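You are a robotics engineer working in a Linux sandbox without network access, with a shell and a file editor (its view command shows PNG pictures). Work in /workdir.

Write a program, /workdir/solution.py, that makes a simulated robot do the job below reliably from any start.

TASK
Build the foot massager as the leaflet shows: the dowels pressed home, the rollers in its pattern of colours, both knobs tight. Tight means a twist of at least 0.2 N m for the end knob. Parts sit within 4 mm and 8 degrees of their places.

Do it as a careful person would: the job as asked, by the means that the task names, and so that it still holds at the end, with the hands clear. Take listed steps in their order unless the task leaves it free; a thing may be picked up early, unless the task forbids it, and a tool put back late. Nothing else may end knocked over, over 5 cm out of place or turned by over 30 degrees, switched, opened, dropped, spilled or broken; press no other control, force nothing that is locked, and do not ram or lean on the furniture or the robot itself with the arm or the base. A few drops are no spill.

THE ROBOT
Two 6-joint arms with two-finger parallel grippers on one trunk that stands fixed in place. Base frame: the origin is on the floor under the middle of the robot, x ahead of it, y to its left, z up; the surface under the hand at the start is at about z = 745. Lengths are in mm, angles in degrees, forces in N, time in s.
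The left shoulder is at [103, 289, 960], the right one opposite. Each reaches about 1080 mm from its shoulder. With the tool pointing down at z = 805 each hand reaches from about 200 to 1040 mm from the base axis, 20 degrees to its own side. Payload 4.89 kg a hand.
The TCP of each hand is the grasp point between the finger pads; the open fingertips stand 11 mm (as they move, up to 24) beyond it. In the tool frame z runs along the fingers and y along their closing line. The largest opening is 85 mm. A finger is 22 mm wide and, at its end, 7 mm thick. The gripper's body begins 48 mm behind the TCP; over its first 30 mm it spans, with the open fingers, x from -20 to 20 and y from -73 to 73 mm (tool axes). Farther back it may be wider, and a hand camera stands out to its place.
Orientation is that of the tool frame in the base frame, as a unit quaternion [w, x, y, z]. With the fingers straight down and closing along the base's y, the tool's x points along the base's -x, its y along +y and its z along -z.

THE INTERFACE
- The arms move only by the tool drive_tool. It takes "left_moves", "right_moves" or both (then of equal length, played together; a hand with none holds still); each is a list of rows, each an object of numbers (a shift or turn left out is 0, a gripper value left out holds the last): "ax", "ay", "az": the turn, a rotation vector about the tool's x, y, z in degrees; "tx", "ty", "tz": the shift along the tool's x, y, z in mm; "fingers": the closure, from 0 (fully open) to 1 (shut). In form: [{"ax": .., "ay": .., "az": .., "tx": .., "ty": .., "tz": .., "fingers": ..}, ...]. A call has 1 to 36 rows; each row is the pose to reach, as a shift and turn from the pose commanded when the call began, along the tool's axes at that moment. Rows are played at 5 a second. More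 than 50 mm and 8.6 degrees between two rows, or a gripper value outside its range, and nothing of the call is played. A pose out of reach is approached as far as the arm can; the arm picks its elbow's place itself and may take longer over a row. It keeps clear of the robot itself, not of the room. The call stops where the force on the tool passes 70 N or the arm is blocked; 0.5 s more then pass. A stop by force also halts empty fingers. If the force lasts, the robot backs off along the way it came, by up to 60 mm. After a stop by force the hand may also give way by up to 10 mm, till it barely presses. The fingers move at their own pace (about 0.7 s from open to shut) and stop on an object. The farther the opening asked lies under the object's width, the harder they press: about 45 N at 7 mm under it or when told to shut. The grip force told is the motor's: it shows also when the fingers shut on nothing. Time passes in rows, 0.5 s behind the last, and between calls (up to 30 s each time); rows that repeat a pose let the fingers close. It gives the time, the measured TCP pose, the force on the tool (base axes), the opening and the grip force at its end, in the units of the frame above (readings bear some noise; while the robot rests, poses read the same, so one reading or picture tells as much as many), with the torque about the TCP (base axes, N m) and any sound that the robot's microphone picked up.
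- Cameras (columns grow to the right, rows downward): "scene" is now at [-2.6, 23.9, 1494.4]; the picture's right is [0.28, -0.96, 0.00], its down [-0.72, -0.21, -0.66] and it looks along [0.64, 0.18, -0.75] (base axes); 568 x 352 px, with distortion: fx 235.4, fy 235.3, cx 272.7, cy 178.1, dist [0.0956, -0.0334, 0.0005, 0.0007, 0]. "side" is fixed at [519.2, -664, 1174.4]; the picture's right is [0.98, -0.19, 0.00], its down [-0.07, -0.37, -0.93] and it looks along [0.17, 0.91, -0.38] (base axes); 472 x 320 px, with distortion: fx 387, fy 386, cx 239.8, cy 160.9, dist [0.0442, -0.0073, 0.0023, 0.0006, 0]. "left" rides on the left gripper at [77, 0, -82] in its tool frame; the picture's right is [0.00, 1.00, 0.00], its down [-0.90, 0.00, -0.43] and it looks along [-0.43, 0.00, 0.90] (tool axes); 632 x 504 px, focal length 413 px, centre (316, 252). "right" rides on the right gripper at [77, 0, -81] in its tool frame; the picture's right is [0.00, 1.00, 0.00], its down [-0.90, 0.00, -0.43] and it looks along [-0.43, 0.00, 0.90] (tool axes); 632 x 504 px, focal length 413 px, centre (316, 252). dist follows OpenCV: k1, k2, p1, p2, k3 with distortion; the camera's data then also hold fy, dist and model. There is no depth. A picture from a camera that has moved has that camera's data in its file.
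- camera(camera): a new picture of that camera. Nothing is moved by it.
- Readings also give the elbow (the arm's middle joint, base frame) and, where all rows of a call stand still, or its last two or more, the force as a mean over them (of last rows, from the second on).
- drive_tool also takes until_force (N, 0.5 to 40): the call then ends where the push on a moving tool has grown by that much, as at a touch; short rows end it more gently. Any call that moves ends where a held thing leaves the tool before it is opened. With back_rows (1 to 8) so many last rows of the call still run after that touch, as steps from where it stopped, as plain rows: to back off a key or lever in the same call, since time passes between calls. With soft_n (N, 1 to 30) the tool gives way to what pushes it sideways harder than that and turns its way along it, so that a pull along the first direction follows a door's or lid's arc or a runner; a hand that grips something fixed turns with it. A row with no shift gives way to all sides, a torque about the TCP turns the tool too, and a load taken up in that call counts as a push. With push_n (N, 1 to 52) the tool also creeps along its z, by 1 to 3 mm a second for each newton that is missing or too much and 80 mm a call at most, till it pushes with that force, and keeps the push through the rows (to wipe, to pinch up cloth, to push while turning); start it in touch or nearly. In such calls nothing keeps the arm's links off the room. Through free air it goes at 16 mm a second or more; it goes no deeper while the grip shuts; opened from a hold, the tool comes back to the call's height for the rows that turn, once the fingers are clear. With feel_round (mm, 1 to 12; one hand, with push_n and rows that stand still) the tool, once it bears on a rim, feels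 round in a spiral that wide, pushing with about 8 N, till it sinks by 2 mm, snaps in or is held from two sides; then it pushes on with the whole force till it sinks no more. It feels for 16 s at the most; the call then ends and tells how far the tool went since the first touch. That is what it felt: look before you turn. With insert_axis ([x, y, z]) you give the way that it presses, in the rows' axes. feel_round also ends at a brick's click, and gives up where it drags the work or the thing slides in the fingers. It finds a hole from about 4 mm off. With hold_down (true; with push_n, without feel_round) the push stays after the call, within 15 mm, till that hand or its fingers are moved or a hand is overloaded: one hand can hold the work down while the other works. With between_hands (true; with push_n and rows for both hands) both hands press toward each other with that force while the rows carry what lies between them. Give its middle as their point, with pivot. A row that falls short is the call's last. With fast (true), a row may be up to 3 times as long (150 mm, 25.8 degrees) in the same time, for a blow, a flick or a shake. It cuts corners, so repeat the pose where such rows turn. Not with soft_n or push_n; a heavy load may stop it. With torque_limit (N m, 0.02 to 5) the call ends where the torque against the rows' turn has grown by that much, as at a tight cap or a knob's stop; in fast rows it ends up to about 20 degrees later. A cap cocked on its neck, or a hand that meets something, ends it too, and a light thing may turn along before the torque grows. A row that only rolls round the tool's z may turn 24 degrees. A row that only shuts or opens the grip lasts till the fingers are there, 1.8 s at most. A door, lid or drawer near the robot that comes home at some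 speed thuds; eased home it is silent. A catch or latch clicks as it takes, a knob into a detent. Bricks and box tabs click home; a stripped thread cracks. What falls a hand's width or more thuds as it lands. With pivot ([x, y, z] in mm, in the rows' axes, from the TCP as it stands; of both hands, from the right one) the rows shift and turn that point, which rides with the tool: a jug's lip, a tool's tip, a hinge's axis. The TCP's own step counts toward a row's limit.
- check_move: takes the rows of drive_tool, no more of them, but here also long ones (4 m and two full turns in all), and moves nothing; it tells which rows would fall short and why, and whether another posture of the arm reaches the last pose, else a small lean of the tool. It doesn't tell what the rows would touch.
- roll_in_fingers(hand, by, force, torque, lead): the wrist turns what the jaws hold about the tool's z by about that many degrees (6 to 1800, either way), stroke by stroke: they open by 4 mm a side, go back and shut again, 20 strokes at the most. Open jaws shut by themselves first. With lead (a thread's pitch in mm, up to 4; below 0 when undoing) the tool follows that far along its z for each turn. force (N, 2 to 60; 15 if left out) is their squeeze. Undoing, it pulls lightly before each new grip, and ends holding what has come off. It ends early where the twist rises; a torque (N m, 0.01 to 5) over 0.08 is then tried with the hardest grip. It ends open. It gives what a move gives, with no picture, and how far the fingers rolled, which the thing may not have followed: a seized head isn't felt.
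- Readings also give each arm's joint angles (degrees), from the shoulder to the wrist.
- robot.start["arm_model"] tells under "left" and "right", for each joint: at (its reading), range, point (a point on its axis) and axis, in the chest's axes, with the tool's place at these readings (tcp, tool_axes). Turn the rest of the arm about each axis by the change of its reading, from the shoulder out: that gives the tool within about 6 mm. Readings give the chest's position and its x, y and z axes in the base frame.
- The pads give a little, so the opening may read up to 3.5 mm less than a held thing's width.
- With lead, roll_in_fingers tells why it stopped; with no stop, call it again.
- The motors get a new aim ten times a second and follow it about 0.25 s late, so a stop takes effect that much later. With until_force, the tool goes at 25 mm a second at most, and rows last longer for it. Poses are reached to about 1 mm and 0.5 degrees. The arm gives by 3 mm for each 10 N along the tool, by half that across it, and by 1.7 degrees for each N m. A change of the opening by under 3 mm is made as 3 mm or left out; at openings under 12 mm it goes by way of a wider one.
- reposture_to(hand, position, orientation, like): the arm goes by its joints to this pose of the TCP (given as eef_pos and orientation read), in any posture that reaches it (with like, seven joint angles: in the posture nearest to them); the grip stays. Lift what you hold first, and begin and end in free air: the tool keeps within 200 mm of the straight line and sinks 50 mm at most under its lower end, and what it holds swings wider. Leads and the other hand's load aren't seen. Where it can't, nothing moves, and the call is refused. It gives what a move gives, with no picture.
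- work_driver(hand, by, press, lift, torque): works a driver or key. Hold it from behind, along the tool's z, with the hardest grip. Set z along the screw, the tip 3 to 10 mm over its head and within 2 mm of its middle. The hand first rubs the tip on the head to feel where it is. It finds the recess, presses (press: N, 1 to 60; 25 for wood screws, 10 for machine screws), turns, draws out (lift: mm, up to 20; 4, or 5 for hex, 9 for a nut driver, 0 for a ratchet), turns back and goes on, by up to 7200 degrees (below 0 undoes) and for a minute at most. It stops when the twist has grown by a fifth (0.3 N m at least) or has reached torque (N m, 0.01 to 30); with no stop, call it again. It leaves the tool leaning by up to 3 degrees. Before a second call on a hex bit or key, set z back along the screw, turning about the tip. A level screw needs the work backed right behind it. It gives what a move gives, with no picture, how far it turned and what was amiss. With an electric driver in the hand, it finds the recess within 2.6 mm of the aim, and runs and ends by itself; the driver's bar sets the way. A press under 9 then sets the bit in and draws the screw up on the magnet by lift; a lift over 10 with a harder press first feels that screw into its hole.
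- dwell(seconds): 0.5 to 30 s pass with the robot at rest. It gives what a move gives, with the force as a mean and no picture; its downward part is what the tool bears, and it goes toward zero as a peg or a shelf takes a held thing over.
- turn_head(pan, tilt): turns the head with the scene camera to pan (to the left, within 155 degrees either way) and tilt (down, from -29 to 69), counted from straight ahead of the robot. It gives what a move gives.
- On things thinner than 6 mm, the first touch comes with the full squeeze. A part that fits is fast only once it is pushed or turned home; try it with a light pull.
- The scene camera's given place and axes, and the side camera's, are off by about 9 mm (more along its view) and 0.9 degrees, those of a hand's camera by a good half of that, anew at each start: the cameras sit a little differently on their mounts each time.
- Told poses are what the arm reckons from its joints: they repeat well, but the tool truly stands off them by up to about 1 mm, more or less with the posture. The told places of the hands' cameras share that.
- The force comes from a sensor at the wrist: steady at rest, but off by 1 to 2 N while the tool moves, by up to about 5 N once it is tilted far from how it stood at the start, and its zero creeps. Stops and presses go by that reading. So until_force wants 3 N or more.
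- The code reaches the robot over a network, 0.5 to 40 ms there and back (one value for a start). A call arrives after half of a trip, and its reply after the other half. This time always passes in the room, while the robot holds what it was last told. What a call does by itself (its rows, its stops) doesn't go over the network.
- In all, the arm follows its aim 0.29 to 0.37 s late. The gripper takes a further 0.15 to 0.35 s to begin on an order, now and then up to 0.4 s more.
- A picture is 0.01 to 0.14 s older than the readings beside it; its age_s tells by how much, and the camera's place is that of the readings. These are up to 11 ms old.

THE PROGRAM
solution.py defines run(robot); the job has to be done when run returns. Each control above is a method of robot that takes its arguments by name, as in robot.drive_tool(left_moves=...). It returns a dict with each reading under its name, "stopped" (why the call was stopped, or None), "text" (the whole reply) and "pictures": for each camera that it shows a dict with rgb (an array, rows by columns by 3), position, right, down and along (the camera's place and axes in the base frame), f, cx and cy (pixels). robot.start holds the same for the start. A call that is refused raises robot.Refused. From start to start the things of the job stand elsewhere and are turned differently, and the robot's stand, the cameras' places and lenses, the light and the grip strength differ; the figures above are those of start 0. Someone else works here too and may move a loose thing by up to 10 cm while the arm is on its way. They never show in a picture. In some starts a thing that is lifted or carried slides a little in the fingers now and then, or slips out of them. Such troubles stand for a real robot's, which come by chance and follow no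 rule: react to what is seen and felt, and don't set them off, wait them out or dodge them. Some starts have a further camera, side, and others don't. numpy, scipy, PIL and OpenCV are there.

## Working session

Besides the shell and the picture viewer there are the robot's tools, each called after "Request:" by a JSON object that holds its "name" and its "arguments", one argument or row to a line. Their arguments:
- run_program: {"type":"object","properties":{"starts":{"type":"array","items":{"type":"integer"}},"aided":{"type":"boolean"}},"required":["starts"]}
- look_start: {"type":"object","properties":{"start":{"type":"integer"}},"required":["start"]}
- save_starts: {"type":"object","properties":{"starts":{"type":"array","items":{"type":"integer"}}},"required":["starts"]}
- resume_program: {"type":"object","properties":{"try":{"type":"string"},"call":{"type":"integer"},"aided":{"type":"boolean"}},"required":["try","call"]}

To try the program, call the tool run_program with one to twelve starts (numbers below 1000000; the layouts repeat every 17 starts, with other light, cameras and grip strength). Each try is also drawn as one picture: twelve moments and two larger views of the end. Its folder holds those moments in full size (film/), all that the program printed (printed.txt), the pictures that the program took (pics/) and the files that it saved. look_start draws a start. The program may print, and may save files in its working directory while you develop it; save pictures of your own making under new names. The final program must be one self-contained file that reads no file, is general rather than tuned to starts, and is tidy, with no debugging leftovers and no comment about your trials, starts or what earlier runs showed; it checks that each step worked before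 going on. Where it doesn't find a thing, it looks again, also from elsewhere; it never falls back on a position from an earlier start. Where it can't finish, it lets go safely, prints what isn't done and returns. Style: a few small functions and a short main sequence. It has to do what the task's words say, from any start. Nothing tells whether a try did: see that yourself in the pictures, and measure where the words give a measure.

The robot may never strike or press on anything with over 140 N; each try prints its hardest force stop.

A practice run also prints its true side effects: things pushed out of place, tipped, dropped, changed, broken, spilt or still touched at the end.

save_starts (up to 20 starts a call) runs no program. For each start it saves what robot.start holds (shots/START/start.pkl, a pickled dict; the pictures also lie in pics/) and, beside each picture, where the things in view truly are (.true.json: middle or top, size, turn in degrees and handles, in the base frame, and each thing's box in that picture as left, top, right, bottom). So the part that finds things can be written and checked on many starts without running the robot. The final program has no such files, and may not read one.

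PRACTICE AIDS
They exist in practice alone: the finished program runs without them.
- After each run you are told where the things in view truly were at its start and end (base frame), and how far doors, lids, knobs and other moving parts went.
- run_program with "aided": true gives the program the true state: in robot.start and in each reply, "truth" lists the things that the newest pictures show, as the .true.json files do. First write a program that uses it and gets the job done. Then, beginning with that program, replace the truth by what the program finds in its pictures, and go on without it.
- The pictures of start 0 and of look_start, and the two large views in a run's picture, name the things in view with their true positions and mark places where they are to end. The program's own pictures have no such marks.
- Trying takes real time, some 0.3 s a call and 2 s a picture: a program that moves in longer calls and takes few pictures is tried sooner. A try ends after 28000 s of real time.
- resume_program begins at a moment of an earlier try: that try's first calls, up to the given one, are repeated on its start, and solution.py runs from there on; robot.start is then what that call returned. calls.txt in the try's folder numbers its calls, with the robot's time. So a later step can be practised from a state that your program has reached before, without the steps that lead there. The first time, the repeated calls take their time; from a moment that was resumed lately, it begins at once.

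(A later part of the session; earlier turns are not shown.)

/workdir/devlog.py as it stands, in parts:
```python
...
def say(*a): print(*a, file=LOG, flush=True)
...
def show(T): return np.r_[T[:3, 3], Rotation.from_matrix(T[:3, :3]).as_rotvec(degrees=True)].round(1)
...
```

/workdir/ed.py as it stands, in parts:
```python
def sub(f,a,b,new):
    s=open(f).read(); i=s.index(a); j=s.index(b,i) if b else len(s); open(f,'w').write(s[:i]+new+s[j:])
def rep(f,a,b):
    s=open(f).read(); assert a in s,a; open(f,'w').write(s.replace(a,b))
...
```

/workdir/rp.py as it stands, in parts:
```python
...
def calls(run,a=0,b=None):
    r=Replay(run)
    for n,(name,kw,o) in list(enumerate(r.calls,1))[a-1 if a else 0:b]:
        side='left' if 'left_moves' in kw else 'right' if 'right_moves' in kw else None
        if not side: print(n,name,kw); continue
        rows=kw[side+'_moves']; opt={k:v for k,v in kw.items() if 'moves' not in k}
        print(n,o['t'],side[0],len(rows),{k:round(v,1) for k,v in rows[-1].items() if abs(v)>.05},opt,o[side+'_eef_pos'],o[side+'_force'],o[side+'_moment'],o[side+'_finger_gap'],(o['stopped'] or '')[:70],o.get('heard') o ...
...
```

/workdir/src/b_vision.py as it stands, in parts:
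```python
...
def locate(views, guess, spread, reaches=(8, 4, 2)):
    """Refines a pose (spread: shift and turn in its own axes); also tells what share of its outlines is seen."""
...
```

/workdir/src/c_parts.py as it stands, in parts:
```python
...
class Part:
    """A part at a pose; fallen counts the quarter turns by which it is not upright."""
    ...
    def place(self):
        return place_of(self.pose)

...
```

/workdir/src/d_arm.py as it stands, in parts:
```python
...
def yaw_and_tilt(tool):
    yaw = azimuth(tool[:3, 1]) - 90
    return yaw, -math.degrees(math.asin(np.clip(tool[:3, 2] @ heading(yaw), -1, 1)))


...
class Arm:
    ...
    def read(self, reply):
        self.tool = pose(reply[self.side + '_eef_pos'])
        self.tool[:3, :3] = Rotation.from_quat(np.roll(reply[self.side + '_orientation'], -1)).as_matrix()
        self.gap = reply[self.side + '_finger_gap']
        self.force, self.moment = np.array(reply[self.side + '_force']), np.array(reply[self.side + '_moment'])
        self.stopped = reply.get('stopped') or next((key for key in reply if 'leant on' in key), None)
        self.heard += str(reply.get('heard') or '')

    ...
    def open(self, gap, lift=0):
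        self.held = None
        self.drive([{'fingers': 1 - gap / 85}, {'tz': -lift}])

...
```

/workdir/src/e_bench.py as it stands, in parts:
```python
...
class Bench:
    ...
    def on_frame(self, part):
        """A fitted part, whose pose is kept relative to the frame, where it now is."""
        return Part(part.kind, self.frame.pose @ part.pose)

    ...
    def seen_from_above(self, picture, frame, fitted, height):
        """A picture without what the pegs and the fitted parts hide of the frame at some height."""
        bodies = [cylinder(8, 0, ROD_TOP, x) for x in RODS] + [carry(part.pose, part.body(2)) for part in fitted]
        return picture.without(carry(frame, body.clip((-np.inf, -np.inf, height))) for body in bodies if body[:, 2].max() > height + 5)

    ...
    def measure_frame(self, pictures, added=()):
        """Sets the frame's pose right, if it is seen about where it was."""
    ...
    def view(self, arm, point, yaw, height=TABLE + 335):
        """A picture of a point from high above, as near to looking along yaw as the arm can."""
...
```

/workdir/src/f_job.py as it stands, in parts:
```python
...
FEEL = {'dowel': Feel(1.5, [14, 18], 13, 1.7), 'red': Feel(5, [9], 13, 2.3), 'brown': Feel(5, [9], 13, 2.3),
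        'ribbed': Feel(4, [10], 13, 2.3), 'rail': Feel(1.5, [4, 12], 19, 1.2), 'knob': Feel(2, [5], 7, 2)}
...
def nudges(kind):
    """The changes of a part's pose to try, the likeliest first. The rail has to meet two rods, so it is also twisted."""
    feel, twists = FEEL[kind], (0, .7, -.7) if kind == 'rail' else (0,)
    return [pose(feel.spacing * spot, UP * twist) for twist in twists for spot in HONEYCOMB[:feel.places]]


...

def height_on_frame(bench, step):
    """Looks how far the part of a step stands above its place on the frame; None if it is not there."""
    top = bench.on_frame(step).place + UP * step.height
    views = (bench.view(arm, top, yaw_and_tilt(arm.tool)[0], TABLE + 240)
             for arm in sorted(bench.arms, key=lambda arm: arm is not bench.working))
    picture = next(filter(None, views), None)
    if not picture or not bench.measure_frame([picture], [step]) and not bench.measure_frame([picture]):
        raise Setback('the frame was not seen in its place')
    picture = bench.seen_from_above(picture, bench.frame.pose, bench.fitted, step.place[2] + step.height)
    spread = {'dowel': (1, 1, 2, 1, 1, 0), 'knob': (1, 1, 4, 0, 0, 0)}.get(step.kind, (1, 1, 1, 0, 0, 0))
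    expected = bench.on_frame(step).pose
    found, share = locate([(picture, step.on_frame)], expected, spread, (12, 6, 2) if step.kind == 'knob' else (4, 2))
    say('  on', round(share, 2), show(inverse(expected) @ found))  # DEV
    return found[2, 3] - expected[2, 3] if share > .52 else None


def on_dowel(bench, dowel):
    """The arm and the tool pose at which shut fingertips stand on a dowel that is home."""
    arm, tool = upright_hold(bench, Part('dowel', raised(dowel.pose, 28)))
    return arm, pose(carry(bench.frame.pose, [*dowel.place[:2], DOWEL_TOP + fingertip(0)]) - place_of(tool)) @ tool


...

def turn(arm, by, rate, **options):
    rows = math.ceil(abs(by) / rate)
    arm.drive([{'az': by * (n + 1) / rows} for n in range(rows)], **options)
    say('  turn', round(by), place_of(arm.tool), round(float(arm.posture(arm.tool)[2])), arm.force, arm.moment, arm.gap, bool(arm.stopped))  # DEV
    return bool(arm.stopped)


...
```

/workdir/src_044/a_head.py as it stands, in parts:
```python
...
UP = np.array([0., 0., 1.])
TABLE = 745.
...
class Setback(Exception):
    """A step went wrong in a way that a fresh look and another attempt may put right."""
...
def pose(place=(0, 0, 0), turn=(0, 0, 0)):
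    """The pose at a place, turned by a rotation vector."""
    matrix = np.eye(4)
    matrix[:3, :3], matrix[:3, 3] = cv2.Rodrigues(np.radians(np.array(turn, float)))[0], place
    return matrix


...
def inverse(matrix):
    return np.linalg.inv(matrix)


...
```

```bash
cd /workdir; grep -B12 -A10 JAMMED runs/048_start206/log.txt | cut -c1-140; cat > t90.py <<'EOF'
import re,glob,sys,numpy as np
for d in sorted(sum((glob.glob(f'runs/{r}_*') for r in sys.argv[1:]),[])):
    L=open(d+'/log.txt').read(); out=[]
    for s in L.split('STEP ')[1:]:
        kind=s.split()[0]; o=[]
        seen=[float(x) for x in re.findall(r' seen ([\d.]+)',s)]; fr=[float(x) for x in re.findall(r' frame ([\d.]+)',s)]; on=[float(x) for x in re.findall(r' on ([\d.]+)',s)]
        if seen and min(seen)<.62: o.append(f'seen{min(seen)}')
        if fr and min(fr)<.56: o.append(f'frame{min(fr)}')
        if on and on[-1]<.62: o.append(f'on{on[-1]}')
        if on[:-1] and 'SETBACK' in s: o.append(f'absent{on[:-1]}')
        n=s.count(' try ')
        if n>2: o.append(f'try{n}')
        if 'relay' in s: o.append('relay')
        p=[float(x) for x in re.findall(r'pinch ([\d.]+)',s)]
        if p and (min(p)<10.5 or max(p)>13.5) or kind=='rail' and len(p)!=4 and int(d[5:8])>47: o.append(f'pinch{p}')
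        if o: out.append(kind+':'+','.join(o))
    print(d[5:],' '.join(out))
EOF
python3 t90.py 047 048
```

```text
  grip dowel 0.83 [0.  0.1 0.  0.  1.  0. ]
  frame 1.0 [ 0.2  1.5 -0.2 -0.4] truth None
 put [ 77. -35.] at [779.97 177.07 751.95]
  gauge 0.1 [-0.1  0.6  0.8]
  grip dowel 0.44 [-0.  -0.4 -0.1  0.9  4.   0. ]
  try True [-1.1 -0.7  9.  -0.1  0.3 -0. ] z 15.9 [0.3 0.6 1.5]
  grip dowel 0.94 [-0.  -0.  -0.1  0.3  1.  -0. ]
  try True [-1.1  0.8  9.2  0.3  0.2 -0.1] z 16.1 [0.6 1.1 0.5]
  grip dowel 0.93 [-0.  -0.1 -0.1  0.3  1.   0. ]
  try True [ 0.3  0.6  7.1  0.3 -0.3 -0.1] z 14.0 [0.2 0.8 0.9]
  try True [ 0.2  0.2  7.2  0.4 -0.1 -0. ] z 14.1 [-0.3  0.2  1.4]
  grip dowel 0.95 [-0.  -0.2 -0.1  0.4  1.4  0. ]
  JAMMED [ 0.2  0.7 -4.8]
  frame 0.74 [ 1.  -1.2 -0.1  0.8] truth None
  on 0.59 [-0.4  0.4  0.1  0.5 -0.7  0. ]
  touch [0.08 0.19 4.14] [-0.5 -0.1  0.7]
  press [ 0.38 -0.21  4.04] [-0.2  0.   3.4] 
  press [-0.52  0.09  3.94] [-0.1 -0.1  9.5] 
  press [-0.02 -0.41  3.74] [-0.2 -0.1 12.8] 
  press [ 0.78 -0.11  3.34] [-0.1 -0.6 18.1] 
  press [-0.12 -0.41  3.54] [ 0.4 -0.4 21.3] 
   ! 137 206 drive_tool snap 
  press [ 0.48  0.29 -0.26] [-0.4 -0.4 19.9] snap
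047_start104 dowel:absent[0.5],try3 ribbed:absent[0.11] ribbed:absent[0.34]
047_start105 brown:absent[0.26] brown:seen0.61 knob:frame0.55
047_start203 dowel:absent[0.3]
047_start220 
048_start204 
048_start205 
048_start206 dowel:on0.59,try4 red:absent[0.16, 0.13] ribbed:frame0.54
048_start207 ribbed:absent[0.18] knob:relay
048_start208 knob:relay
048_start209 rail:try3 knob:relay knob:seen0.57,absent[0.86, 0.1, 0.98],relay
048_start210 
048_start211 red:absent[0.22] knob:relay
```

```bash
cd /workdir; cat > e19.py <<'EOF'
from ed import *
sub(F,"def height_on_frame(","def on_dowel(",'''def inspect(bench, step, turn):
    """Looks at the part of a step on the frame: how far it stands above its place, and what share of it is seen."""
    top = bench.on_frame(step).place + UP * step.height
    views = (bench.view(arm, top, yaw_and_tilt(arm.tool)[0] + turn, TABLE + 240)
             for arm in sorted(bench.arms, key=lambda arm: arm is not bench.working))
    picture = next(filter(None, views), None)
    if not picture or not bench.measure_frame([picture], [step]) and not bench.measure_frame([picture]):
        raise Setback('the frame was not seen in its place')
    picture = bench.seen_from_above(picture, bench.frame.pose, bench.fitted, step.place[2] + step.height)
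    spread = {'dowel': (1, 1, 2, 1, 1, 0), 'knob': (1, 1, 4, 0, 0, 0)}.get(step.kind, (1, 1, 1, 0, 0, 0))
    expected = bench.on_frame(step).pose
    found, share = locate([(picture, step.on_frame)], expected, spread, (12, 6, 2) if step.kind == 'knob' else (4, 2))
    say('  on', round(share, 2), show(inverse(expected) @ found))  # DEV
    return found[2, 3] - expected[2, 3], share


def height_on_frame(bench, step):
    """How far the part of a step stands above its place; None if it is not there. In doubt, it looks from other sides."""
    for turn in 0, 60, -120:
        height, share = inspect(bench, step, turn)
        if share > .52:
            return height
        if share < .36:
            break
    return None


''')
rep(F,"def turn(arm, by","def twist(arm, by")
s=open(F).read()
import re
s=re.sub(r'(?<![\w.])turn\(arm,','twist(arm,',s); s=s.replace("return [pose(feel.spacing * spot, UP * twist) for twist in twists for","return [pose(feel.spacing * spot, UP * turn) for turn in turns for").replace("feel, twists = FEEL","feel, turns = FEEL").replace("so it is also twisted","so it is also turned")
open(F,'w').write(s)
EOF
python3 e19.py; grep -n "twist" src/f_job.py
./mk.sh devlog.py
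```

```text
335:def twist(arm, by, rate, **options):
343:    twist(arm, 160 - arm.posture(arm.tool)[2], 15, push_n=4, torque_limit=.12)
350:    twist(arm, roll - arm.posture(arm.tool)[2], 24)
365:        if twist(arm, 320, 9, push_n=10, torque_limit=.15):
368:            if tight := twist(arm, 28, .8, push_n=16, torque_limit=.38) or arm.moment[2] > .32:
1404 solution.py
```

Request:
{"name": "run_program", "arguments": {
  "starts": [212,213,214,215,216,217,218,219,237]
}}

```text
start 212: the program ran to its end; ended at 1179 s after 623 calls; force stops 0; side effects: none; picture: runs/049_start212/film.png
truly, at the start (base frame, mm): massager frame middle [730.0, 115.0, 827.0], turned -90.0 degrees; ribbed roller middle [653.0, 351.0, 765.0], turned 33.0 degrees; ribbed roller middle [658.0, 103.0, 765.0], turned 97.0 degrees; ribbed roller middle [726.0, -158.0, 765.0], turned 13.0 degrees; brown studded roller middle [569.0, 121.0, 760.0], turned 28.0 degrees; red studded roller middle [723.0, 363.0, 760.0], turned 152.0 degrees; brown studded roller middle [809.0, -258.0, 760.0], turned 99.0 degrees; red studded roller middle [649.0, -208.0, 760.0], turned -14.0 degrees; red studded roller middle [880.0, 60.0, 760.0], turned -84.0 degrees; brown studded roller middle [778.0, -72.0, 760.0], turned -59.0 degrees; red studded roller middle [656.0, 18.0, 760.0], turned -111.0 degrees; brown studded roller middle [616.0, 219.0, 760.0], turned -110.0 degrees; ribbed roller middle [687.0, 277.0, 765.0], turned 40.0 degrees; ribbed roller middle [624.0, -63.0, 765.0], turned 48.0 degrees; ribbed roller middle [583.0, 47.0, 765.0], turned 103.0 degrees; side rail middle [853.0, 277.0, 753.0], turned -106.0 degrees
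truly, at the end (base frame, mm): massager frame middle [734.0, 112.0, 827.0], turned -90.0 degrees; ribbed roller middle [734.0, 30.0, 821.0], turned -33.0 degrees; ribbed roller middle [735.0, 193.0, 861.0], turned 50.0 degrees; ribbed roller middle [734.0, 31.0, 861.0], turned 58.0 degrees; brown studded roller middle [734.0, 138.0, 776.0], turned 11.0 degrees; red studded roller middle [734.0, 139.0, 806.0], turned 112.0 degrees; brown studded roller middle [735.0, 84.0, 866.0], turned 115.0 degrees; red studded roller middle [734.0, 85.0, 836.0], turned 32.0 degrees; red studded roller middle [734.0, 139.0, 866.0], turned -113.0 degrees; brown studded roller middle [734.0, 139.0, 836.0], turned -84.0 degrees; red studded roller middle [734.0, 85.0, 776.0], turned -108.0 degrees; brown studded roller middle [734.0, 85.0, 806.0], turned -110.0 degrees; ribbed roller middle [734.0, 31.0, 781.0], turned -6.0 degrees; ribbed roller middle [734.0, 193.0, 821.0], turned 13.0 degrees; ribbed roller middle [734.0, 193.0, 781.0], turned 84.0 degrees; side rail middle [734.0, 111.0, 891.0], turned 90.0 degrees

start 213: the program ran to its end; ended at 1734 s after 944 calls; force stops 0; side effects: none; picture: runs/049_start213/film.png
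truly, at the start (base frame, mm): massager frame middle [619.0, 179.0, 827.0], turned -92.0 degrees; ribbed roller middle [663.0, 476.0, 765.0], turned -124.0 degrees; ribbed roller middle [575.0, 495.0, 765.0], turned 174.0 degrees; ribbed roller middle [621.0, -167.0, 765.0], turned 1.0 degrees; brown studded roller middle [533.0, 387.0, 760.0], turned 101.0 degrees; red studded roller middle [463.0, 182.0, 760.0], turned -150.0 degrees; brown studded roller middle [643.0, -16.0, 760.0], turned -114.0 degrees; red studded roller middle [518.0, -131.0, 760.0], turned 14.0 degrees; red studded roller middle [727.0, 412.0, 760.0], turned -11.0 degrees; brown studded roller middle [670.0, -95.0, 760.0], turned 110.0 degrees; red studded roller middle [493.0, -23.0, 760.0], turned 88.0 degrees; brown studded roller middle [628.0, 355.0, 760.0], turned 32.0 degrees; ribbed roller middle [537.0, 141.0, 765.0], turned 113.0 degrees; ribbed roller middle [730.0, -224.0, 765.0], turned 136.0 degrees; ribbed roller middle [513.0, 55.0, 765.0], turned 57.0 degrees; side rail middle [775.0, 207.0, 753.0], turned 74.0 degrees
truly, at the end (base frame, mm): massager frame middle [632.0, 197.0, 827.0], turned -95.0 degrees; ribbed roller middle [639.0, 278.0, 861.0], turned 110.0 degrees; ribbed roller middle [626.0, 116.0, 861.0], turned 54.0 degrees; ribbed roller middle [639.0, 277.0, 821.0], turned 97.0 degrees; brown studded roller middle [635.0, 224.0, 836.0], turned 35.0 degrees; red studded roller middle [630.0, 170.0, 776.0], turned 178.0 degrees; brown studded roller middle [630.0, 170.0, 806.0], turned -121.0 degrees; red studded roller middle [631.0, 170.0, 836.0], turned -5.0 degrees; red studded roller middle [635.0, 224.0, 866.0], turned -120.0 degrees; brown studded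 roller middle [630.0, 171.0, 866.0], turned 71.0 degrees; red studded roller middle [634.0, 224.0, 806.0], turned 57.0 degrees; brown studded roller middle [634.0, 224.0, 776.0], turned -9.0 degrees; ribbed roller middle [638.0, 277.0, 781.0], turned -169.0 degrees; ribbed roller middle [625.0, 116.0, 821.0], turned -171.0 degrees; ribbed roller middle [625.0, 116.0, 781.0], turned 18.0 degrees; side rail middle [633.0, 197.0, 891.0], turned -94.0 degrees
Setback: a dowel part did not stay in its place
Setback: a dowel part would not go on
Setback: a dowel part would not go on
Setback: no dowel part was found
Setback: a rail part slipped out of the fingers

start 214: the program ran to its end; ended at 1212 s after 638 calls; force stops 0; side effects: none; picture: runs/049_start214/film.png
truly, at the start (base frame, mm): massager frame middle [730.0, 115.0, 827.0], turned -90.0 degrees; ribbed roller middle [632.0, 81.0, 765.0], turned -121.0 degrees; ribbed roller middle [621.0, 430.0, 765.0], turned -157.0 degrees; ribbed roller middle [800.0, 34.0, 765.0], turned -104.0 degrees; brown studded roller middle [768.0, 333.0, 760.0], turned -19.0 degrees; red studded roller middle [801.0, 251.0, 760.0], turned -25.0 degrees; brown studded roller middle [647.0, -1.0, 760.0], turned -51.0 degrees; red studded roller middle [749.0, -72.0, 760.0], turned 27.0 degrees; red studded roller middle [799.0, 109.0, 760.0], turned -49.0 degrees; brown studded roller middle [602.0, -88.0, 760.0], turned 40.0 degrees; red studded roller middle [715.0, -245.0, 760.0], turned -151.0 degrees; brown studded roller middle [906.0, 336.0, 760.0], turned -45.0 degrees; ribbed roller middle [595.0, 290.0, 765.0], turned 75.0 degrees; ribbed roller middle [725.0, -143.0, 765.0], turned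 -12.0 degrees; ribbed roller middle [1011.0, -182.0, 765.0], turned -95.0 degrees; side rail middle [901.0, 90.0, 753.0], turned -107.0 degrees
truly, at the end (base frame, mm): massager frame middle [735.0, 111.0, 827.0], turned -90.0 degrees; ribbed roller middle [734.0, 192.0, 781.0], turned -164.0 degrees; ribbed roller middle [735.0, 192.0, 861.0], turned 96.0 degrees; ribbed roller middle [735.0, 192.0, 821.0], turned 61.0 degrees; brown studded roller middle [736.0, 84.0, 806.0], turned -51.0 degrees; red studded roller middle [735.0, 138.0, 806.0], turned -33.0 degrees; brown studded roller middle [734.0, 138.0, 776.0], turned -56.0 degrees; red studded roller middle [735.0, 84.0, 776.0], turned 75.0 degrees; red studded roller middle [736.0, 84.0, 836.0], turned 107.0 degrees; brown studded roller middle [736.0, 138.0, 836.0], turned 30.0 degrees; red studded roller middle [736.0, 138.0, 866.0], turned -107.0 degrees; brown studded roller middle [736.0, 84.0, 866.0], turned -105.0 degrees; ribbed roller middle [735.0, 30.0, 781.0], turned 14.0 degrees; ribbed roller middle [735.0, 30.0, 821.0], turned 34.0 degrees; ribbed roller middle [735.0, 30.0, 861.0], turned -49.0 degrees; side rail middle [735.0, 111.0, 891.0], turned 90.0 degrees
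Setback: the fingers missed a red part

start 215: the program ran to its end; ended at 1239 s after 658 calls; force stops 0; side effects: none; picture: runs/049_start215/film.png
truly, at the start (base frame, mm): massager frame middle [691.0, 225.0, 827.0], turned -92.0 degrees; ribbed roller middle [546.0, 188.0, 765.0], turned -88.0 degrees; ribbed roller middle [649.0, 440.0, 765.0], turned 124.0 degrees; ribbed roller middle [653.0, 31.0, 765.0], turned 178.0 degrees; brown studded roller middle [801.0, 555.0, 760.0], turned -51.0 degrees; red studded roller middle [731.0, 567.0, 760.0], turned -105.0 degrees; brown studded roller middle [515.0, 29.0, 760.0], turned 106.0 degrees; red studded roller middle [937.0, -83.0, 760.0], turned 62.0 degrees; red studded roller middle [618.0, 340.0, 760.0], turned 121.0 degrees; brown studded roller middle [757.0, 39.0, 760.0], turned -9.0 degrees; red studded roller middle [590.0, 35.0, 760.0], turned 14.0 degrees; brown studded roller middle [856.0, 112.0, 760.0], turned 72.0 degrees; ribbed roller middle [765.0, 216.0, 765.0], turned 136.0 degrees; ribbed roller middle [555.0, 123.0, 765.0], turned 98.0 degrees; ribbed roller middle [577.0, -85.0, 765.0], turned 91.0 degrees; side rail middle [841.0, 301.0, 753.0], turned -90.0 degrees
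truly, at the end (base frame, mm): massager frame middle [697.0, 221.0, 827.0], turned -91.0 degrees; ribbed roller middle [698.0, 302.0, 781.0], turned 12.0 degrees; ribbed roller middle [695.0, 140.0, 821.0], turned 39.0 degrees; ribbed roller middle [698.0, 302.0, 821.0], turned -108.0 degrees; brown studded roller middle [696.0, 194.0, 866.0], turned -172.0 degrees; red studded roller middle [696.0, 194.0, 836.0], turned 163.0 degrees; brown studded roller middle [696.0, 194.0, 806.0], turned 134.0 degrees; red studded roller middle [697.0, 248.0, 866.0], turned 108.0 degrees; red studded roller middle [696.0, 194.0, 776.0], turned 77.0 degrees; brown studded roller middle [697.0, 248.0, 776.0], turned -33.0 degrees; red studded roller middle [697.0, 248.0, 806.0], turned 6.0 degrees; brown studded roller middle [698.0, 248.0, 836.0], turned 41.0 degrees; ribbed roller middle [695.0, 140.0, 861.0], turned -60.0 degrees; ribbed roller middle [695.0, 140.0, 781.0], turned 41.0 degrees; ribbed roller middle [698.0, 302.0, 861.0], turned 175.0 degrees; side rail middle [697.0, 221.0, 891.0], turned 89.0 degrees
Setback: the fingers missed a brown part
Setback: a red part slipped out of the fingers

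start 216: the program ran to its end; ended at 1434 s after 876 calls; force stops 0; side effects: none; picture: runs/049_start216/film.png
truly, at the start (base frame, mm): massager frame middle [717.0, 131.0, 827.0], turned 100.0 degrees; ribbed roller middle [663.0, 306.0, 765.0], turned -21.0 degrees; ribbed roller middle [617.0, 100.0, 765.0], turned -138.0 degrees; ribbed roller middle [982.0, 84.0, 765.0], turned -82.0 degrees; brown studded roller middle [845.0, 252.0, 760.0], turned -94.0 degrees; red studded roller middle [655.0, 486.0, 760.0], turned 140.0 degrees; brown studded roller middle [887.0, -93.0, 760.0], turned -141.0 degrees; red studded roller middle [839.0, -27.0, 760.0], turned -86.0 degrees; red studded roller middle [789.0, 358.0, 760.0], turned -13.0 degrees; brown studded roller middle [805.0, -260.0, 760.0], turned -97.0 degrees; red studded roller middle [718.0, -220.0, 760.0], turned -5.0 degrees; brown studded roller middle [786.0, 466.0, 760.0], turned -8.0 degrees; ribbed roller middle [895.0, 468.0, 765.0], turned 42.0 degrees; ribbed roller middle [707.0, -92.0, 765.0], turned -33.0 degrees; ribbed roller middle [1021.0, -178.0, 765.0], turned 38.0 degrees; side rail middle [915.0, 195.0, 753.0], turned -90.0 degrees
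truly, at the end (base frame, mm): massager frame middle [716.0, 132.0, 827.0], turned 100.0 degrees; ribbed roller middle [730.0, 52.0, 781.0], turned -57.0 degrees; ribbed roller middle [702.0, 211.0, 781.0], turned -177.0 degrees; ribbed roller middle [702.0, 212.0, 861.0], turned -156.0 degrees; brown studded roller middle [712.0, 158.0, 776.0], turned -133.0 degrees; red studded roller middle [713.0, 158.0, 866.0], turned 144.0 degrees; brown studded roller middle [721.0, 105.0, 806.0], turned -94.0 degrees; red studded roller middle [712.0, 158.0, 806.0], turned -49.0 degrees; red studded roller middle [721.0, 105.0, 776.0], turned -57.0 degrees; brown studded roller middle [713.0, 158.0, 836.0], turned 6.0 degrees; red studded roller middle [722.0, 104.0, 836.0], turned 63.0 degrees; brown studded roller middle [722.0, 105.0, 866.0], turned 24.0 degrees; ribbed roller middle [731.0, 52.0, 821.0], turned -101.0 degrees; ribbed roller middle [702.0, 211.0, 821.0], turned -62.0 degrees; ribbed roller middle [1057.0, -201.0, 764.0], turned 57.0 degrees; side rail middle [915.0, 195.0, 753.0], turned -90.0 degrees
Setback: the fingers missed a brown part
Setback: a ribbed part slipped out of the fingers
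Setback: a ribbed part slipped out of the fingers
Setback: no ribbed part could be reached
Setback: no ribbed part could be reached
Setback: no ribbed part could be reached
Setback: no ribbed part could be reached
Setback: no ribbed part could be reached
Setback: no ribbed part could be reached
Setback: no ribbed part could be reached
Setback: no ribbed part could be reached
Setback: no ribbed part could be reached
Not done: ribbed, rail, knob, knob

start 217: the program ran to its end; ended at 824 s after 384 calls; force stops 0; side effects: none; picture: runs/049_start217/film.png
truly, at the start (base frame, mm): massager frame middle [713.0, 173.0, 827.0], turned -89.0 degrees; ribbed roller middle [795.0, 165.0, 765.0], turned -146.0 degrees; ribbed roller middle [808.0, 546.0, 765.0], turned 25.0 degrees; ribbed roller middle [571.0, -127.0, 765.0], turned 27.0 degrees; brown studded roller middle [751.0, 450.0, 760.0], turned 3.0 degrees; red studded roller middle [582.0, 233.0, 760.0], turned -76.0 degrees; brown studded roller middle [677.0, -9.0, 760.0], turned -75.0 degrees; red studded roller middle [599.0, -53.0, 760.0], turned -62.0 degrees; red studded roller middle [738.0, 9.0, 760.0], turned -5.0 degrees; brown studded roller middle [638.0, 51.0, 760.0], turned -89.0 degrees; red studded roller middle [921.0, 196.0, 760.0], turned 158.0 degrees; brown studded roller middle [611.0, 314.0, 760.0], turned 101.0 degrees; ribbed roller middle [696.0, 357.0, 765.0], turned -142.0 degrees; ribbed roller middle [735.0, -82.0, 765.0], turned -157.0 degrees; ribbed roller middle [565.0, 25.0, 765.0], turned 15.0 degrees; side rail middle [877.0, 386.0, 753.0], turned 76.0 degrees
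truly, at the end (base frame, mm): massager frame middle [713.0, 172.0, 827.0], turned -89.0 degrees; ribbed roller middle [795.0, 165.0, 765.0], turned -146.0 degrees; ribbed roller middle [808.0, 546.0, 765.0], turned 25.0 degrees; ribbed roller middle [571.0, -127.0, 765.0], turned 27.0 degrees; brown studded roller middle [751.0, 450.0, 760.0], turned 3.0 degrees; red studded roller middle [582.0, 233.0, 760.0], turned -76.0 degrees; brown studded roller middle [677.0, -9.0, 760.0], turned -75.0 degrees; red studded roller middle [599.0, -53.0, 760.0], turned -62.0 degrees; red studded roller middle [738.0, 9.0, 760.0], turned -5.0 degrees; brown studded roller middle [638.0, 51.0, 760.0], turned -89.0 degrees; red studded roller middle [921.0, 196.0, 760.0], turned 158.0 degrees; brown studded roller middle [611.0, 314.0, 760.0], turned 101.0 degrees; ribbed roller middle [696.0, 357.0, 765.0], turned -142.0 degrees; ribbed roller middle [735.0, -82.0, 765.0], turned -157.0 degrees; ribbed roller middle [565.0, 25.0, 765.0], turned 15.0 degrees; side rail middle [877.0, 386.0, 753.0], turned 76.0 degrees
Setback: a dowel part did not stay in its place
Setback: no dowel part was found
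Setback: no dowel part was found
Setback: no dowel part was found
Setback: no dowel part was found
Setback: no dowel part was found
Setback: no dowel part was found
Setback: no dowel part was found
Setback: no dowel part was found
Setback: no dowel part was found
Not done: dowel, brown, red, red, brown, brown, red, red, brown, ribbed, ribbed, ribbed, ribbed, ribbed, ribbed, rail, knob, knob

start 218: the program ran to its end; ended at 1489 s after 753 calls; force stops 0; side effects: none; picture: runs/049_start218/film.png
truly, at the start (base frame, mm): massager frame middle [683.0, 104.0, 827.0], turned -94.0 degrees; ribbed roller middle [576.0, 18.0, 765.0], turned -176.0 degrees; ribbed roller middle [884.0, 258.0, 765.0], turned 7.0 degrees; ribbed roller middle [728.0, -199.0, 765.0], turned -98.0 degrees; brown studded roller middle [580.0, 391.0, 760.0], turned 166.0 degrees; red studded roller middle [597.0, 291.0, 760.0], turned 90.0 degrees; brown studded roller middle [535.0, -153.0, 760.0], turned 70.0 degrees; red studded roller middle [718.0, -137.0, 760.0], turned 95.0 degrees; red studded roller middle [733.0, 378.0, 760.0], turned 165.0 degrees; brown studded roller middle [604.0, -105.0, 760.0], turned -82.0 degrees; red studded roller middle [632.0, -190.0, 760.0], turned -176.0 degrees; brown studded roller middle [679.0, 444.0, 760.0], turned -125.0 degrees; ribbed roller middle [501.0, 135.0, 765.0], turned -114.0 degrees; ribbed roller middle [683.0, -74.0, 765.0], turned -9.0 degrees; ribbed roller middle [572.0, 97.0, 765.0], turned -49.0 degrees; side rail middle [799.0, 111.0, 753.0], turned 86.0 degrees
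truly, at the end (base frame, mm): massager frame middle [688.0, 103.0, 827.0], turned -91.0 degrees; ribbed roller middle [689.0, 184.0, 821.0], turned 156.0 degrees; ribbed roller middle [689.0, 184.0, 861.0], turned -53.0 degrees; ribbed roller middle [687.0, 22.0, 861.0], turned -64.0 degrees; brown studded roller middle [689.0, 130.0, 836.0], turned 102.0 degrees; red studded roller middle [687.0, 76.0, 836.0], turned 19.0 degrees; brown studded roller middle [687.0, 76.0, 806.0], turned 91.0 degrees; red studded roller middle [687.0, 76.0, 776.0], turned 85.0 degrees; red studded roller middle [689.0, 130.0, 866.0], turned 116.0 degrees; brown studded roller middle [689.0, 130.0, 776.0], turned -64.0 degrees; red studded roller middle [689.0, 130.0, 806.0], turned -160.0 degrees; brown studded roller middle [687.0, 76.0, 866.0], turned 97.0 degrees; ribbed roller middle [687.0, 22.0, 821.0], turned -179.0 degrees; ribbed roller middle [687.0, 22.0, 781.0], turned 41.0 degrees; ribbed roller middle [689.0, 184.0, 781.0], turned -102.0 degrees; side rail middle [688.0, 102.0, 891.0], turned 89.0 degrees
Setback: a dowel part slipped out of the fingers
Setback: the fingers missed a dowel part
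Setback: a dowel part slipped out of the fingers
Setback: the fingers missed a ribbed part

start 219: the program ran to its end; ended at 1739 s after 1093 calls; force stops 0; side effects: none; picture: runs/049_start219/film.png
truly, at the start (base frame, mm): massager frame middle [746.0, 152.0, 827.0], turned 107.0 degrees; ribbed roller middle [617.0, 63.0, 765.0], turned 157.0 degrees; ribbed roller middle [643.0, 200.0, 765.0], turned -95.0 degrees; ribbed roller middle [578.0, -111.0, 765.0], turned -120.0 degrees; brown studded roller middle [624.0, 306.0, 760.0], turned -178.0 degrees; red studded roller middle [581.0, 389.0, 760.0], turned 139.0 degrees; brown studded roller middle [669.0, -10.0, 760.0], turned -50.0 degrees; red studded roller middle [740.0, -64.0, 760.0], turned 156.0 degrees; red studded roller middle [563.0, 222.0, 760.0], turned -172.0 degrees; brown studded roller middle [802.0, -198.0, 760.0], turned -87.0 degrees; red studded roller middle [857.0, 31.0, 760.0], turned 2.0 degrees; brown studded roller middle [729.0, 401.0, 760.0], turned -116.0 degrees; ribbed roller middle [735.0, 478.0, 765.0], turned 128.0 degrees; ribbed roller middle [558.0, -3.0, 765.0], turned 111.0 degrees; ribbed roller middle [893.0, -227.0, 765.0], turned 34.0 degrees; side rail middle [922.0, 164.0, 753.0], turned -90.0 degrees
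truly, at the end (base frame, mm): massager frame middle [749.0, 152.0, 827.0], turned 106.0 degrees; ribbed roller middle [772.0, 74.0, 781.0], turned 119.0 degrees; ribbed roller middle [726.0, 230.0, 781.0], turned -113.0 degrees; ribbed roller middle [771.0, 74.0, 821.0], turned -135.0 degrees; brown studded roller middle [757.0, 126.0, 806.0], turned 154.0 degrees; red studded roller middle [757.0, 126.0, 836.0], turned 83.0 degrees; brown studded roller middle [741.0, 178.0, 776.0], turned -36.0 degrees; red studded roller middle [741.0, 177.0, 806.0], turned 170.0 degrees; red studded roller middle [757.0, 126.0, 776.0], turned 168.0 degrees; brown studded roller middle [757.0, 126.0, 866.0], turned -10.0 degrees; red studded roller middle [741.0, 177.0, 866.0], turned -25.0 degrees; brown studded roller middle [741.0, 177.0, 836.0], turned 173.0 degrees; ribbed roller middle [726.0, 230.0, 861.0], turned -9.0 degrees; ribbed roller middle [726.0, 230.0, 821.0], turned 30.0 degrees; ribbed roller middle [771.0, 74.0, 861.0], turned 111.0 degrees; side rail middle [749.0, 152.0, 891.0], turned -74.0 degrees
Setback: the fingers missed a red part
Setback: a ribbed part slipped out of the fingers
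Setback: a rail part slipped out of the fingers

start 237: the program ran to its end; ended at 1075 s after 579 calls; force stops 0; side effects: none; picture: runs/049_start237/film.png
truly, at the start (base frame, mm): massager frame middle [510.0, 108.0, 827.0], turned -94.0 degrees; ribbed roller middle [498.0, 345.0, 765.0], turned -91.0 degrees; ribbed roller middle [682.0, 397.0, 765.0], turned 122.0 degrees; ribbed roller middle [388.0, -80.0, 765.0], turned -173.0 degrees; brown studded roller middle [407.0, 36.0, 760.0], turned -35.0 degrees; red studded roller middle [576.0, 316.0, 760.0], turned 154.0 degrees; brown studded roller middle [402.0, -179.0, 760.0], turned 179.0 degrees; red studded roller middle [687.0, -192.0, 760.0], turned 9.0 degrees; red studded roller middle [728.0, 216.0, 760.0], turned 92.0 degrees; brown studded roller middle [476.0, -143.0, 760.0], turned -178.0 degrees; red studded roller middle [393.0, 221.0, 760.0], turned -110.0 degrees; brown studded roller middle [404.0, 309.0, 760.0], turned -135.0 degrees; ribbed roller middle [594.0, 209.0, 765.0], turned -137.0 degrees; ribbed roller middle [489.0, -52.0, 765.0], turned 8.0 degrees; ribbed roller middle [548.0, -158.0, 765.0], turned -48.0 degrees; side rail middle [665.0, 195.0, 753.0], turned -90.0 degrees
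truly, at the end (base frame, mm): massager frame middle [516.0, 112.0, 827.0], turned -96.0 degrees; ribbed roller middle [508.0, 32.0, 821.0], turned -172.0 degrees; ribbed roller middle [507.0, 32.0, 861.0], turned 25.0 degrees; ribbed roller middle [524.0, 192.0, 821.0], turned 158.0 degrees; brown studded roller middle [520.0, 139.0, 776.0], turned -28.0 degrees; red studded roller middle [514.0, 85.0, 836.0], turned 90.0 degrees; brown studded roller middle [519.0, 139.0, 836.0], turned -156.0 degrees; red studded roller middle [519.0, 138.0, 806.0], turned 25.0 degrees; red studded roller middle [519.0, 139.0, 866.0], turned 40.0 degrees; brown studded roller middle [514.0, 85.0, 806.0], turned -161.0 degrees; red studded roller middle [514.0, 85.0, 776.0], turned -124.0 degrees; brown studded roller middle [514.0, 85.0, 866.0], turned 158.0 degrees; ribbed roller middle [525.0, 192.0, 781.0], turned -163.0 degrees; ribbed roller middle [508.0, 31.0, 781.0], turned -16.0 degrees; ribbed roller middle [525.0, 192.0, 861.0], turned -70.0 degrees; side rail middle [516.0, 112.0, 891.0], turned -96.0 degrees
```

```bash
cd /workdir
sed -n '1,200p' runs/049_start217/log.txt | cut -c1-170 | sed -n '6,70p'
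```

```text
 cost 25.0
 pick dowel 0 [831.83 -23.93 749.  ] right [ 43. -14.]
  seen 0.93 [1.13 0.14 0.  ]
  gap 12.0 [-0.6 -0.9  0.3 -0.3  0.1  0. ]
  grip dowel 0.94 [ 0.  -0.6  0.   0.3  0.7 -0. ]
  frame 0.91 [-1.1  0.4  0.8  0.1] truth None
 put [ 31. -14.] at [711.63 199.25 752.87]
  gauge -0.8 [-0.2  0.3  1.3]
  grip dowel 0.96 [-0.  -0.7  0.8  0.4  1.   0. ]
  try True [ 0.7 -0.2  3.4 -0.2 -0.4 -0.1] z 11.3 [-1.8 -1.7 12.4]
   ! 47 73 drive_tool snap 
  try False [ 1.1 -0.5 -0.7  0.1 -0.1 -0.1] z 7.2 [-0.9 -0.5 15.1]
  frame 0.84 [ 0.1 -0.4 -0.6  0. ] truth None
  on 0.94 [ 0.1  0.2 -1.3 -0.  -0.3  0. ]
  touch [0.31 0.1  0.26] [0.1 0.1 0.3]
  press [ 0.41 -0.1   0.16] [0.  0.2 6.5] 
  press [-0.09 -0.4  -0.24] [0.1 0.6 9.9] 
  press [ 0.71 -0.   -0.14] [-0.1  0.4 13.3] 
  press [ 0.31  0.5  -0.44] [-0.5  0.1 19.3] 
  press [ 0.21 -0.   -0.54] [ 0.1  1.1 23.6] 
  press [ 0.51 -0.1  -0.54] [ 0.6  0.4 28.8] 
  press [ 0.21 -0.2  -0.54] [-0.3  0.3 33.8] 
  press [-0.49 -0.3  -0.64] [ 0.6  0.9 38. ] 
  press [ 0.81  0.4  -0.54] [-0.2  1.  43.1] 
  press [ 0.51 -0.   -0.64] [ 0.2  1.9 46.5] 
  press [ 0.11 -0.   -0.94] [ 1.   1.2 52.4] 
  pinch 11.5 [0.1 0.1 0. ]
  pinch 12.0 [ 0.1 -0.1 -0.2]
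STEP dowel [-27.   0.   7.] call 83 t 127.3
 cost 24.0
 pick dowel 0 [830.02 -78.25 749.  ] right [13. -7.]
  seen 0.94 [1.  0.4 0. ]
  gap 12.0 [-1.8  0.4 -0.6  0.1  0.4 -0. ]
  grip dowel 0.97 [-0.   0.3 -0.  -0.   0.4  0. ]
  frame 0.9 [-0.1  0.2  0.5 -0. ] truth None
 put [46. -7.] at [712.55 145.18 752.73]
  gauge -0.8 [-0.2  0.2  1.5]
  grip dowel 0.89 [-0.   0.3  0.8 -0.   0.7 -0. ]
  try True [-0.3  1.3  8.5  0.4  0.2  0.3] z 16.2 [-0.2 -0.9  0.1]
  grip dowel 0.92 [-0.   0.4  0.8 -0.   0.9 -0. ]
  try True [ 0.3  0.8  9.   0.2 -0.1 -0.2] z 16.7 [0.2 0.3 0.6]
  grip dowel 0.92 [-0.   0.4  0.8 -0.   1.1 -0. ]
  try True [-0.3  0.5  5.   0.2  0.1  0.3] z 12.7 [-0.4  0.  -3.4]
  try True [-0.2  0.2  4.8  0.1  0.2 -0.2] z 12.5 [-1.  -1.4  9.2]
  frame 0.74 [-0.5 -0.7 -0.1  0. ] truth None
  on 0.21 [-0.4  0.1 -0.2 -0.2  0.   0. ]
SETBACK 124 a dowel part did not stay in its place
  planks [(array([877.1 , 387.15, 743.89]), np.float64(0.43)), (array([712.82, 172.17, 744.81]), np.float64(0.89))]
  strays [(array([692., 146., 756.]), 1, 0.49), (array([692., 146., 756.]), 1, 0.49), (array([691., 191., 757.]), 1, 0.48), (array([691., 175., 756.]), 1, 0.48), (array([
  survey {'rail': 1, 'stand': 1, 'ribbed': 6, 'red': 4, 'brown': 4, 'knob': 2}
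  frame 0.73 [-0.5  0.4  1.   0. ] truth None
  on 0.27 [-0.  -0.1  0.4  0.5  0.5 -0. ]
SETBACK 153 no dowel part was found
  planks [(array([877.02, 387.31, 744.35]), np.float64(0.52)), (array([713.7 , 172.87, 744.57]), np.float64(0.81))]
  strays [(array([850., 367., 756.]), 1, 0.47), (array([856., 392., 756.]), 1, 0.47), (array([855., 387., 756.]), 1, 0.46), (array([856., 389., 756.]), 1, 0.46), (array([
  survey {'rail': 1, 'stand': 1, 'ribbed': 6, 'red': 4, 'brown': 4, 'knob': 2}
  frame 0.73 [-0.4  0.7  1.3  0.2] truth None
  on 0.19 [ 0.5  0.4 -0.3 -0.1  0.1 -0. ]
SETBACK 182 no dowel part was found
  planks [(array([877.1 , 387.18, 744.27]), np.float64(0.43)), (array([712.72, 171.77, 745.12]), np.float64(0.78))]
  strays [(array([691., 137., 758.]), 1, 0.43), (array([863., 417., 756.]), 1, 0.42), (array([691., 135., 759.]), 1, 0.41), (array([690., 201., 761.]), 1, 0.41), (array([
  survey {'rail': 1, 'stand': 1, 'ribbed': 6, 'red': 4, 'brown': 4, 'knob': 2}
  frame 0.71 [-0.3 -0.1  0.4  0.3] truth None
  on 0.2 [-0.6  0.  -0.3 -0.2  0.1 -0. ]
SETBACK 210 no dowel part was found
```

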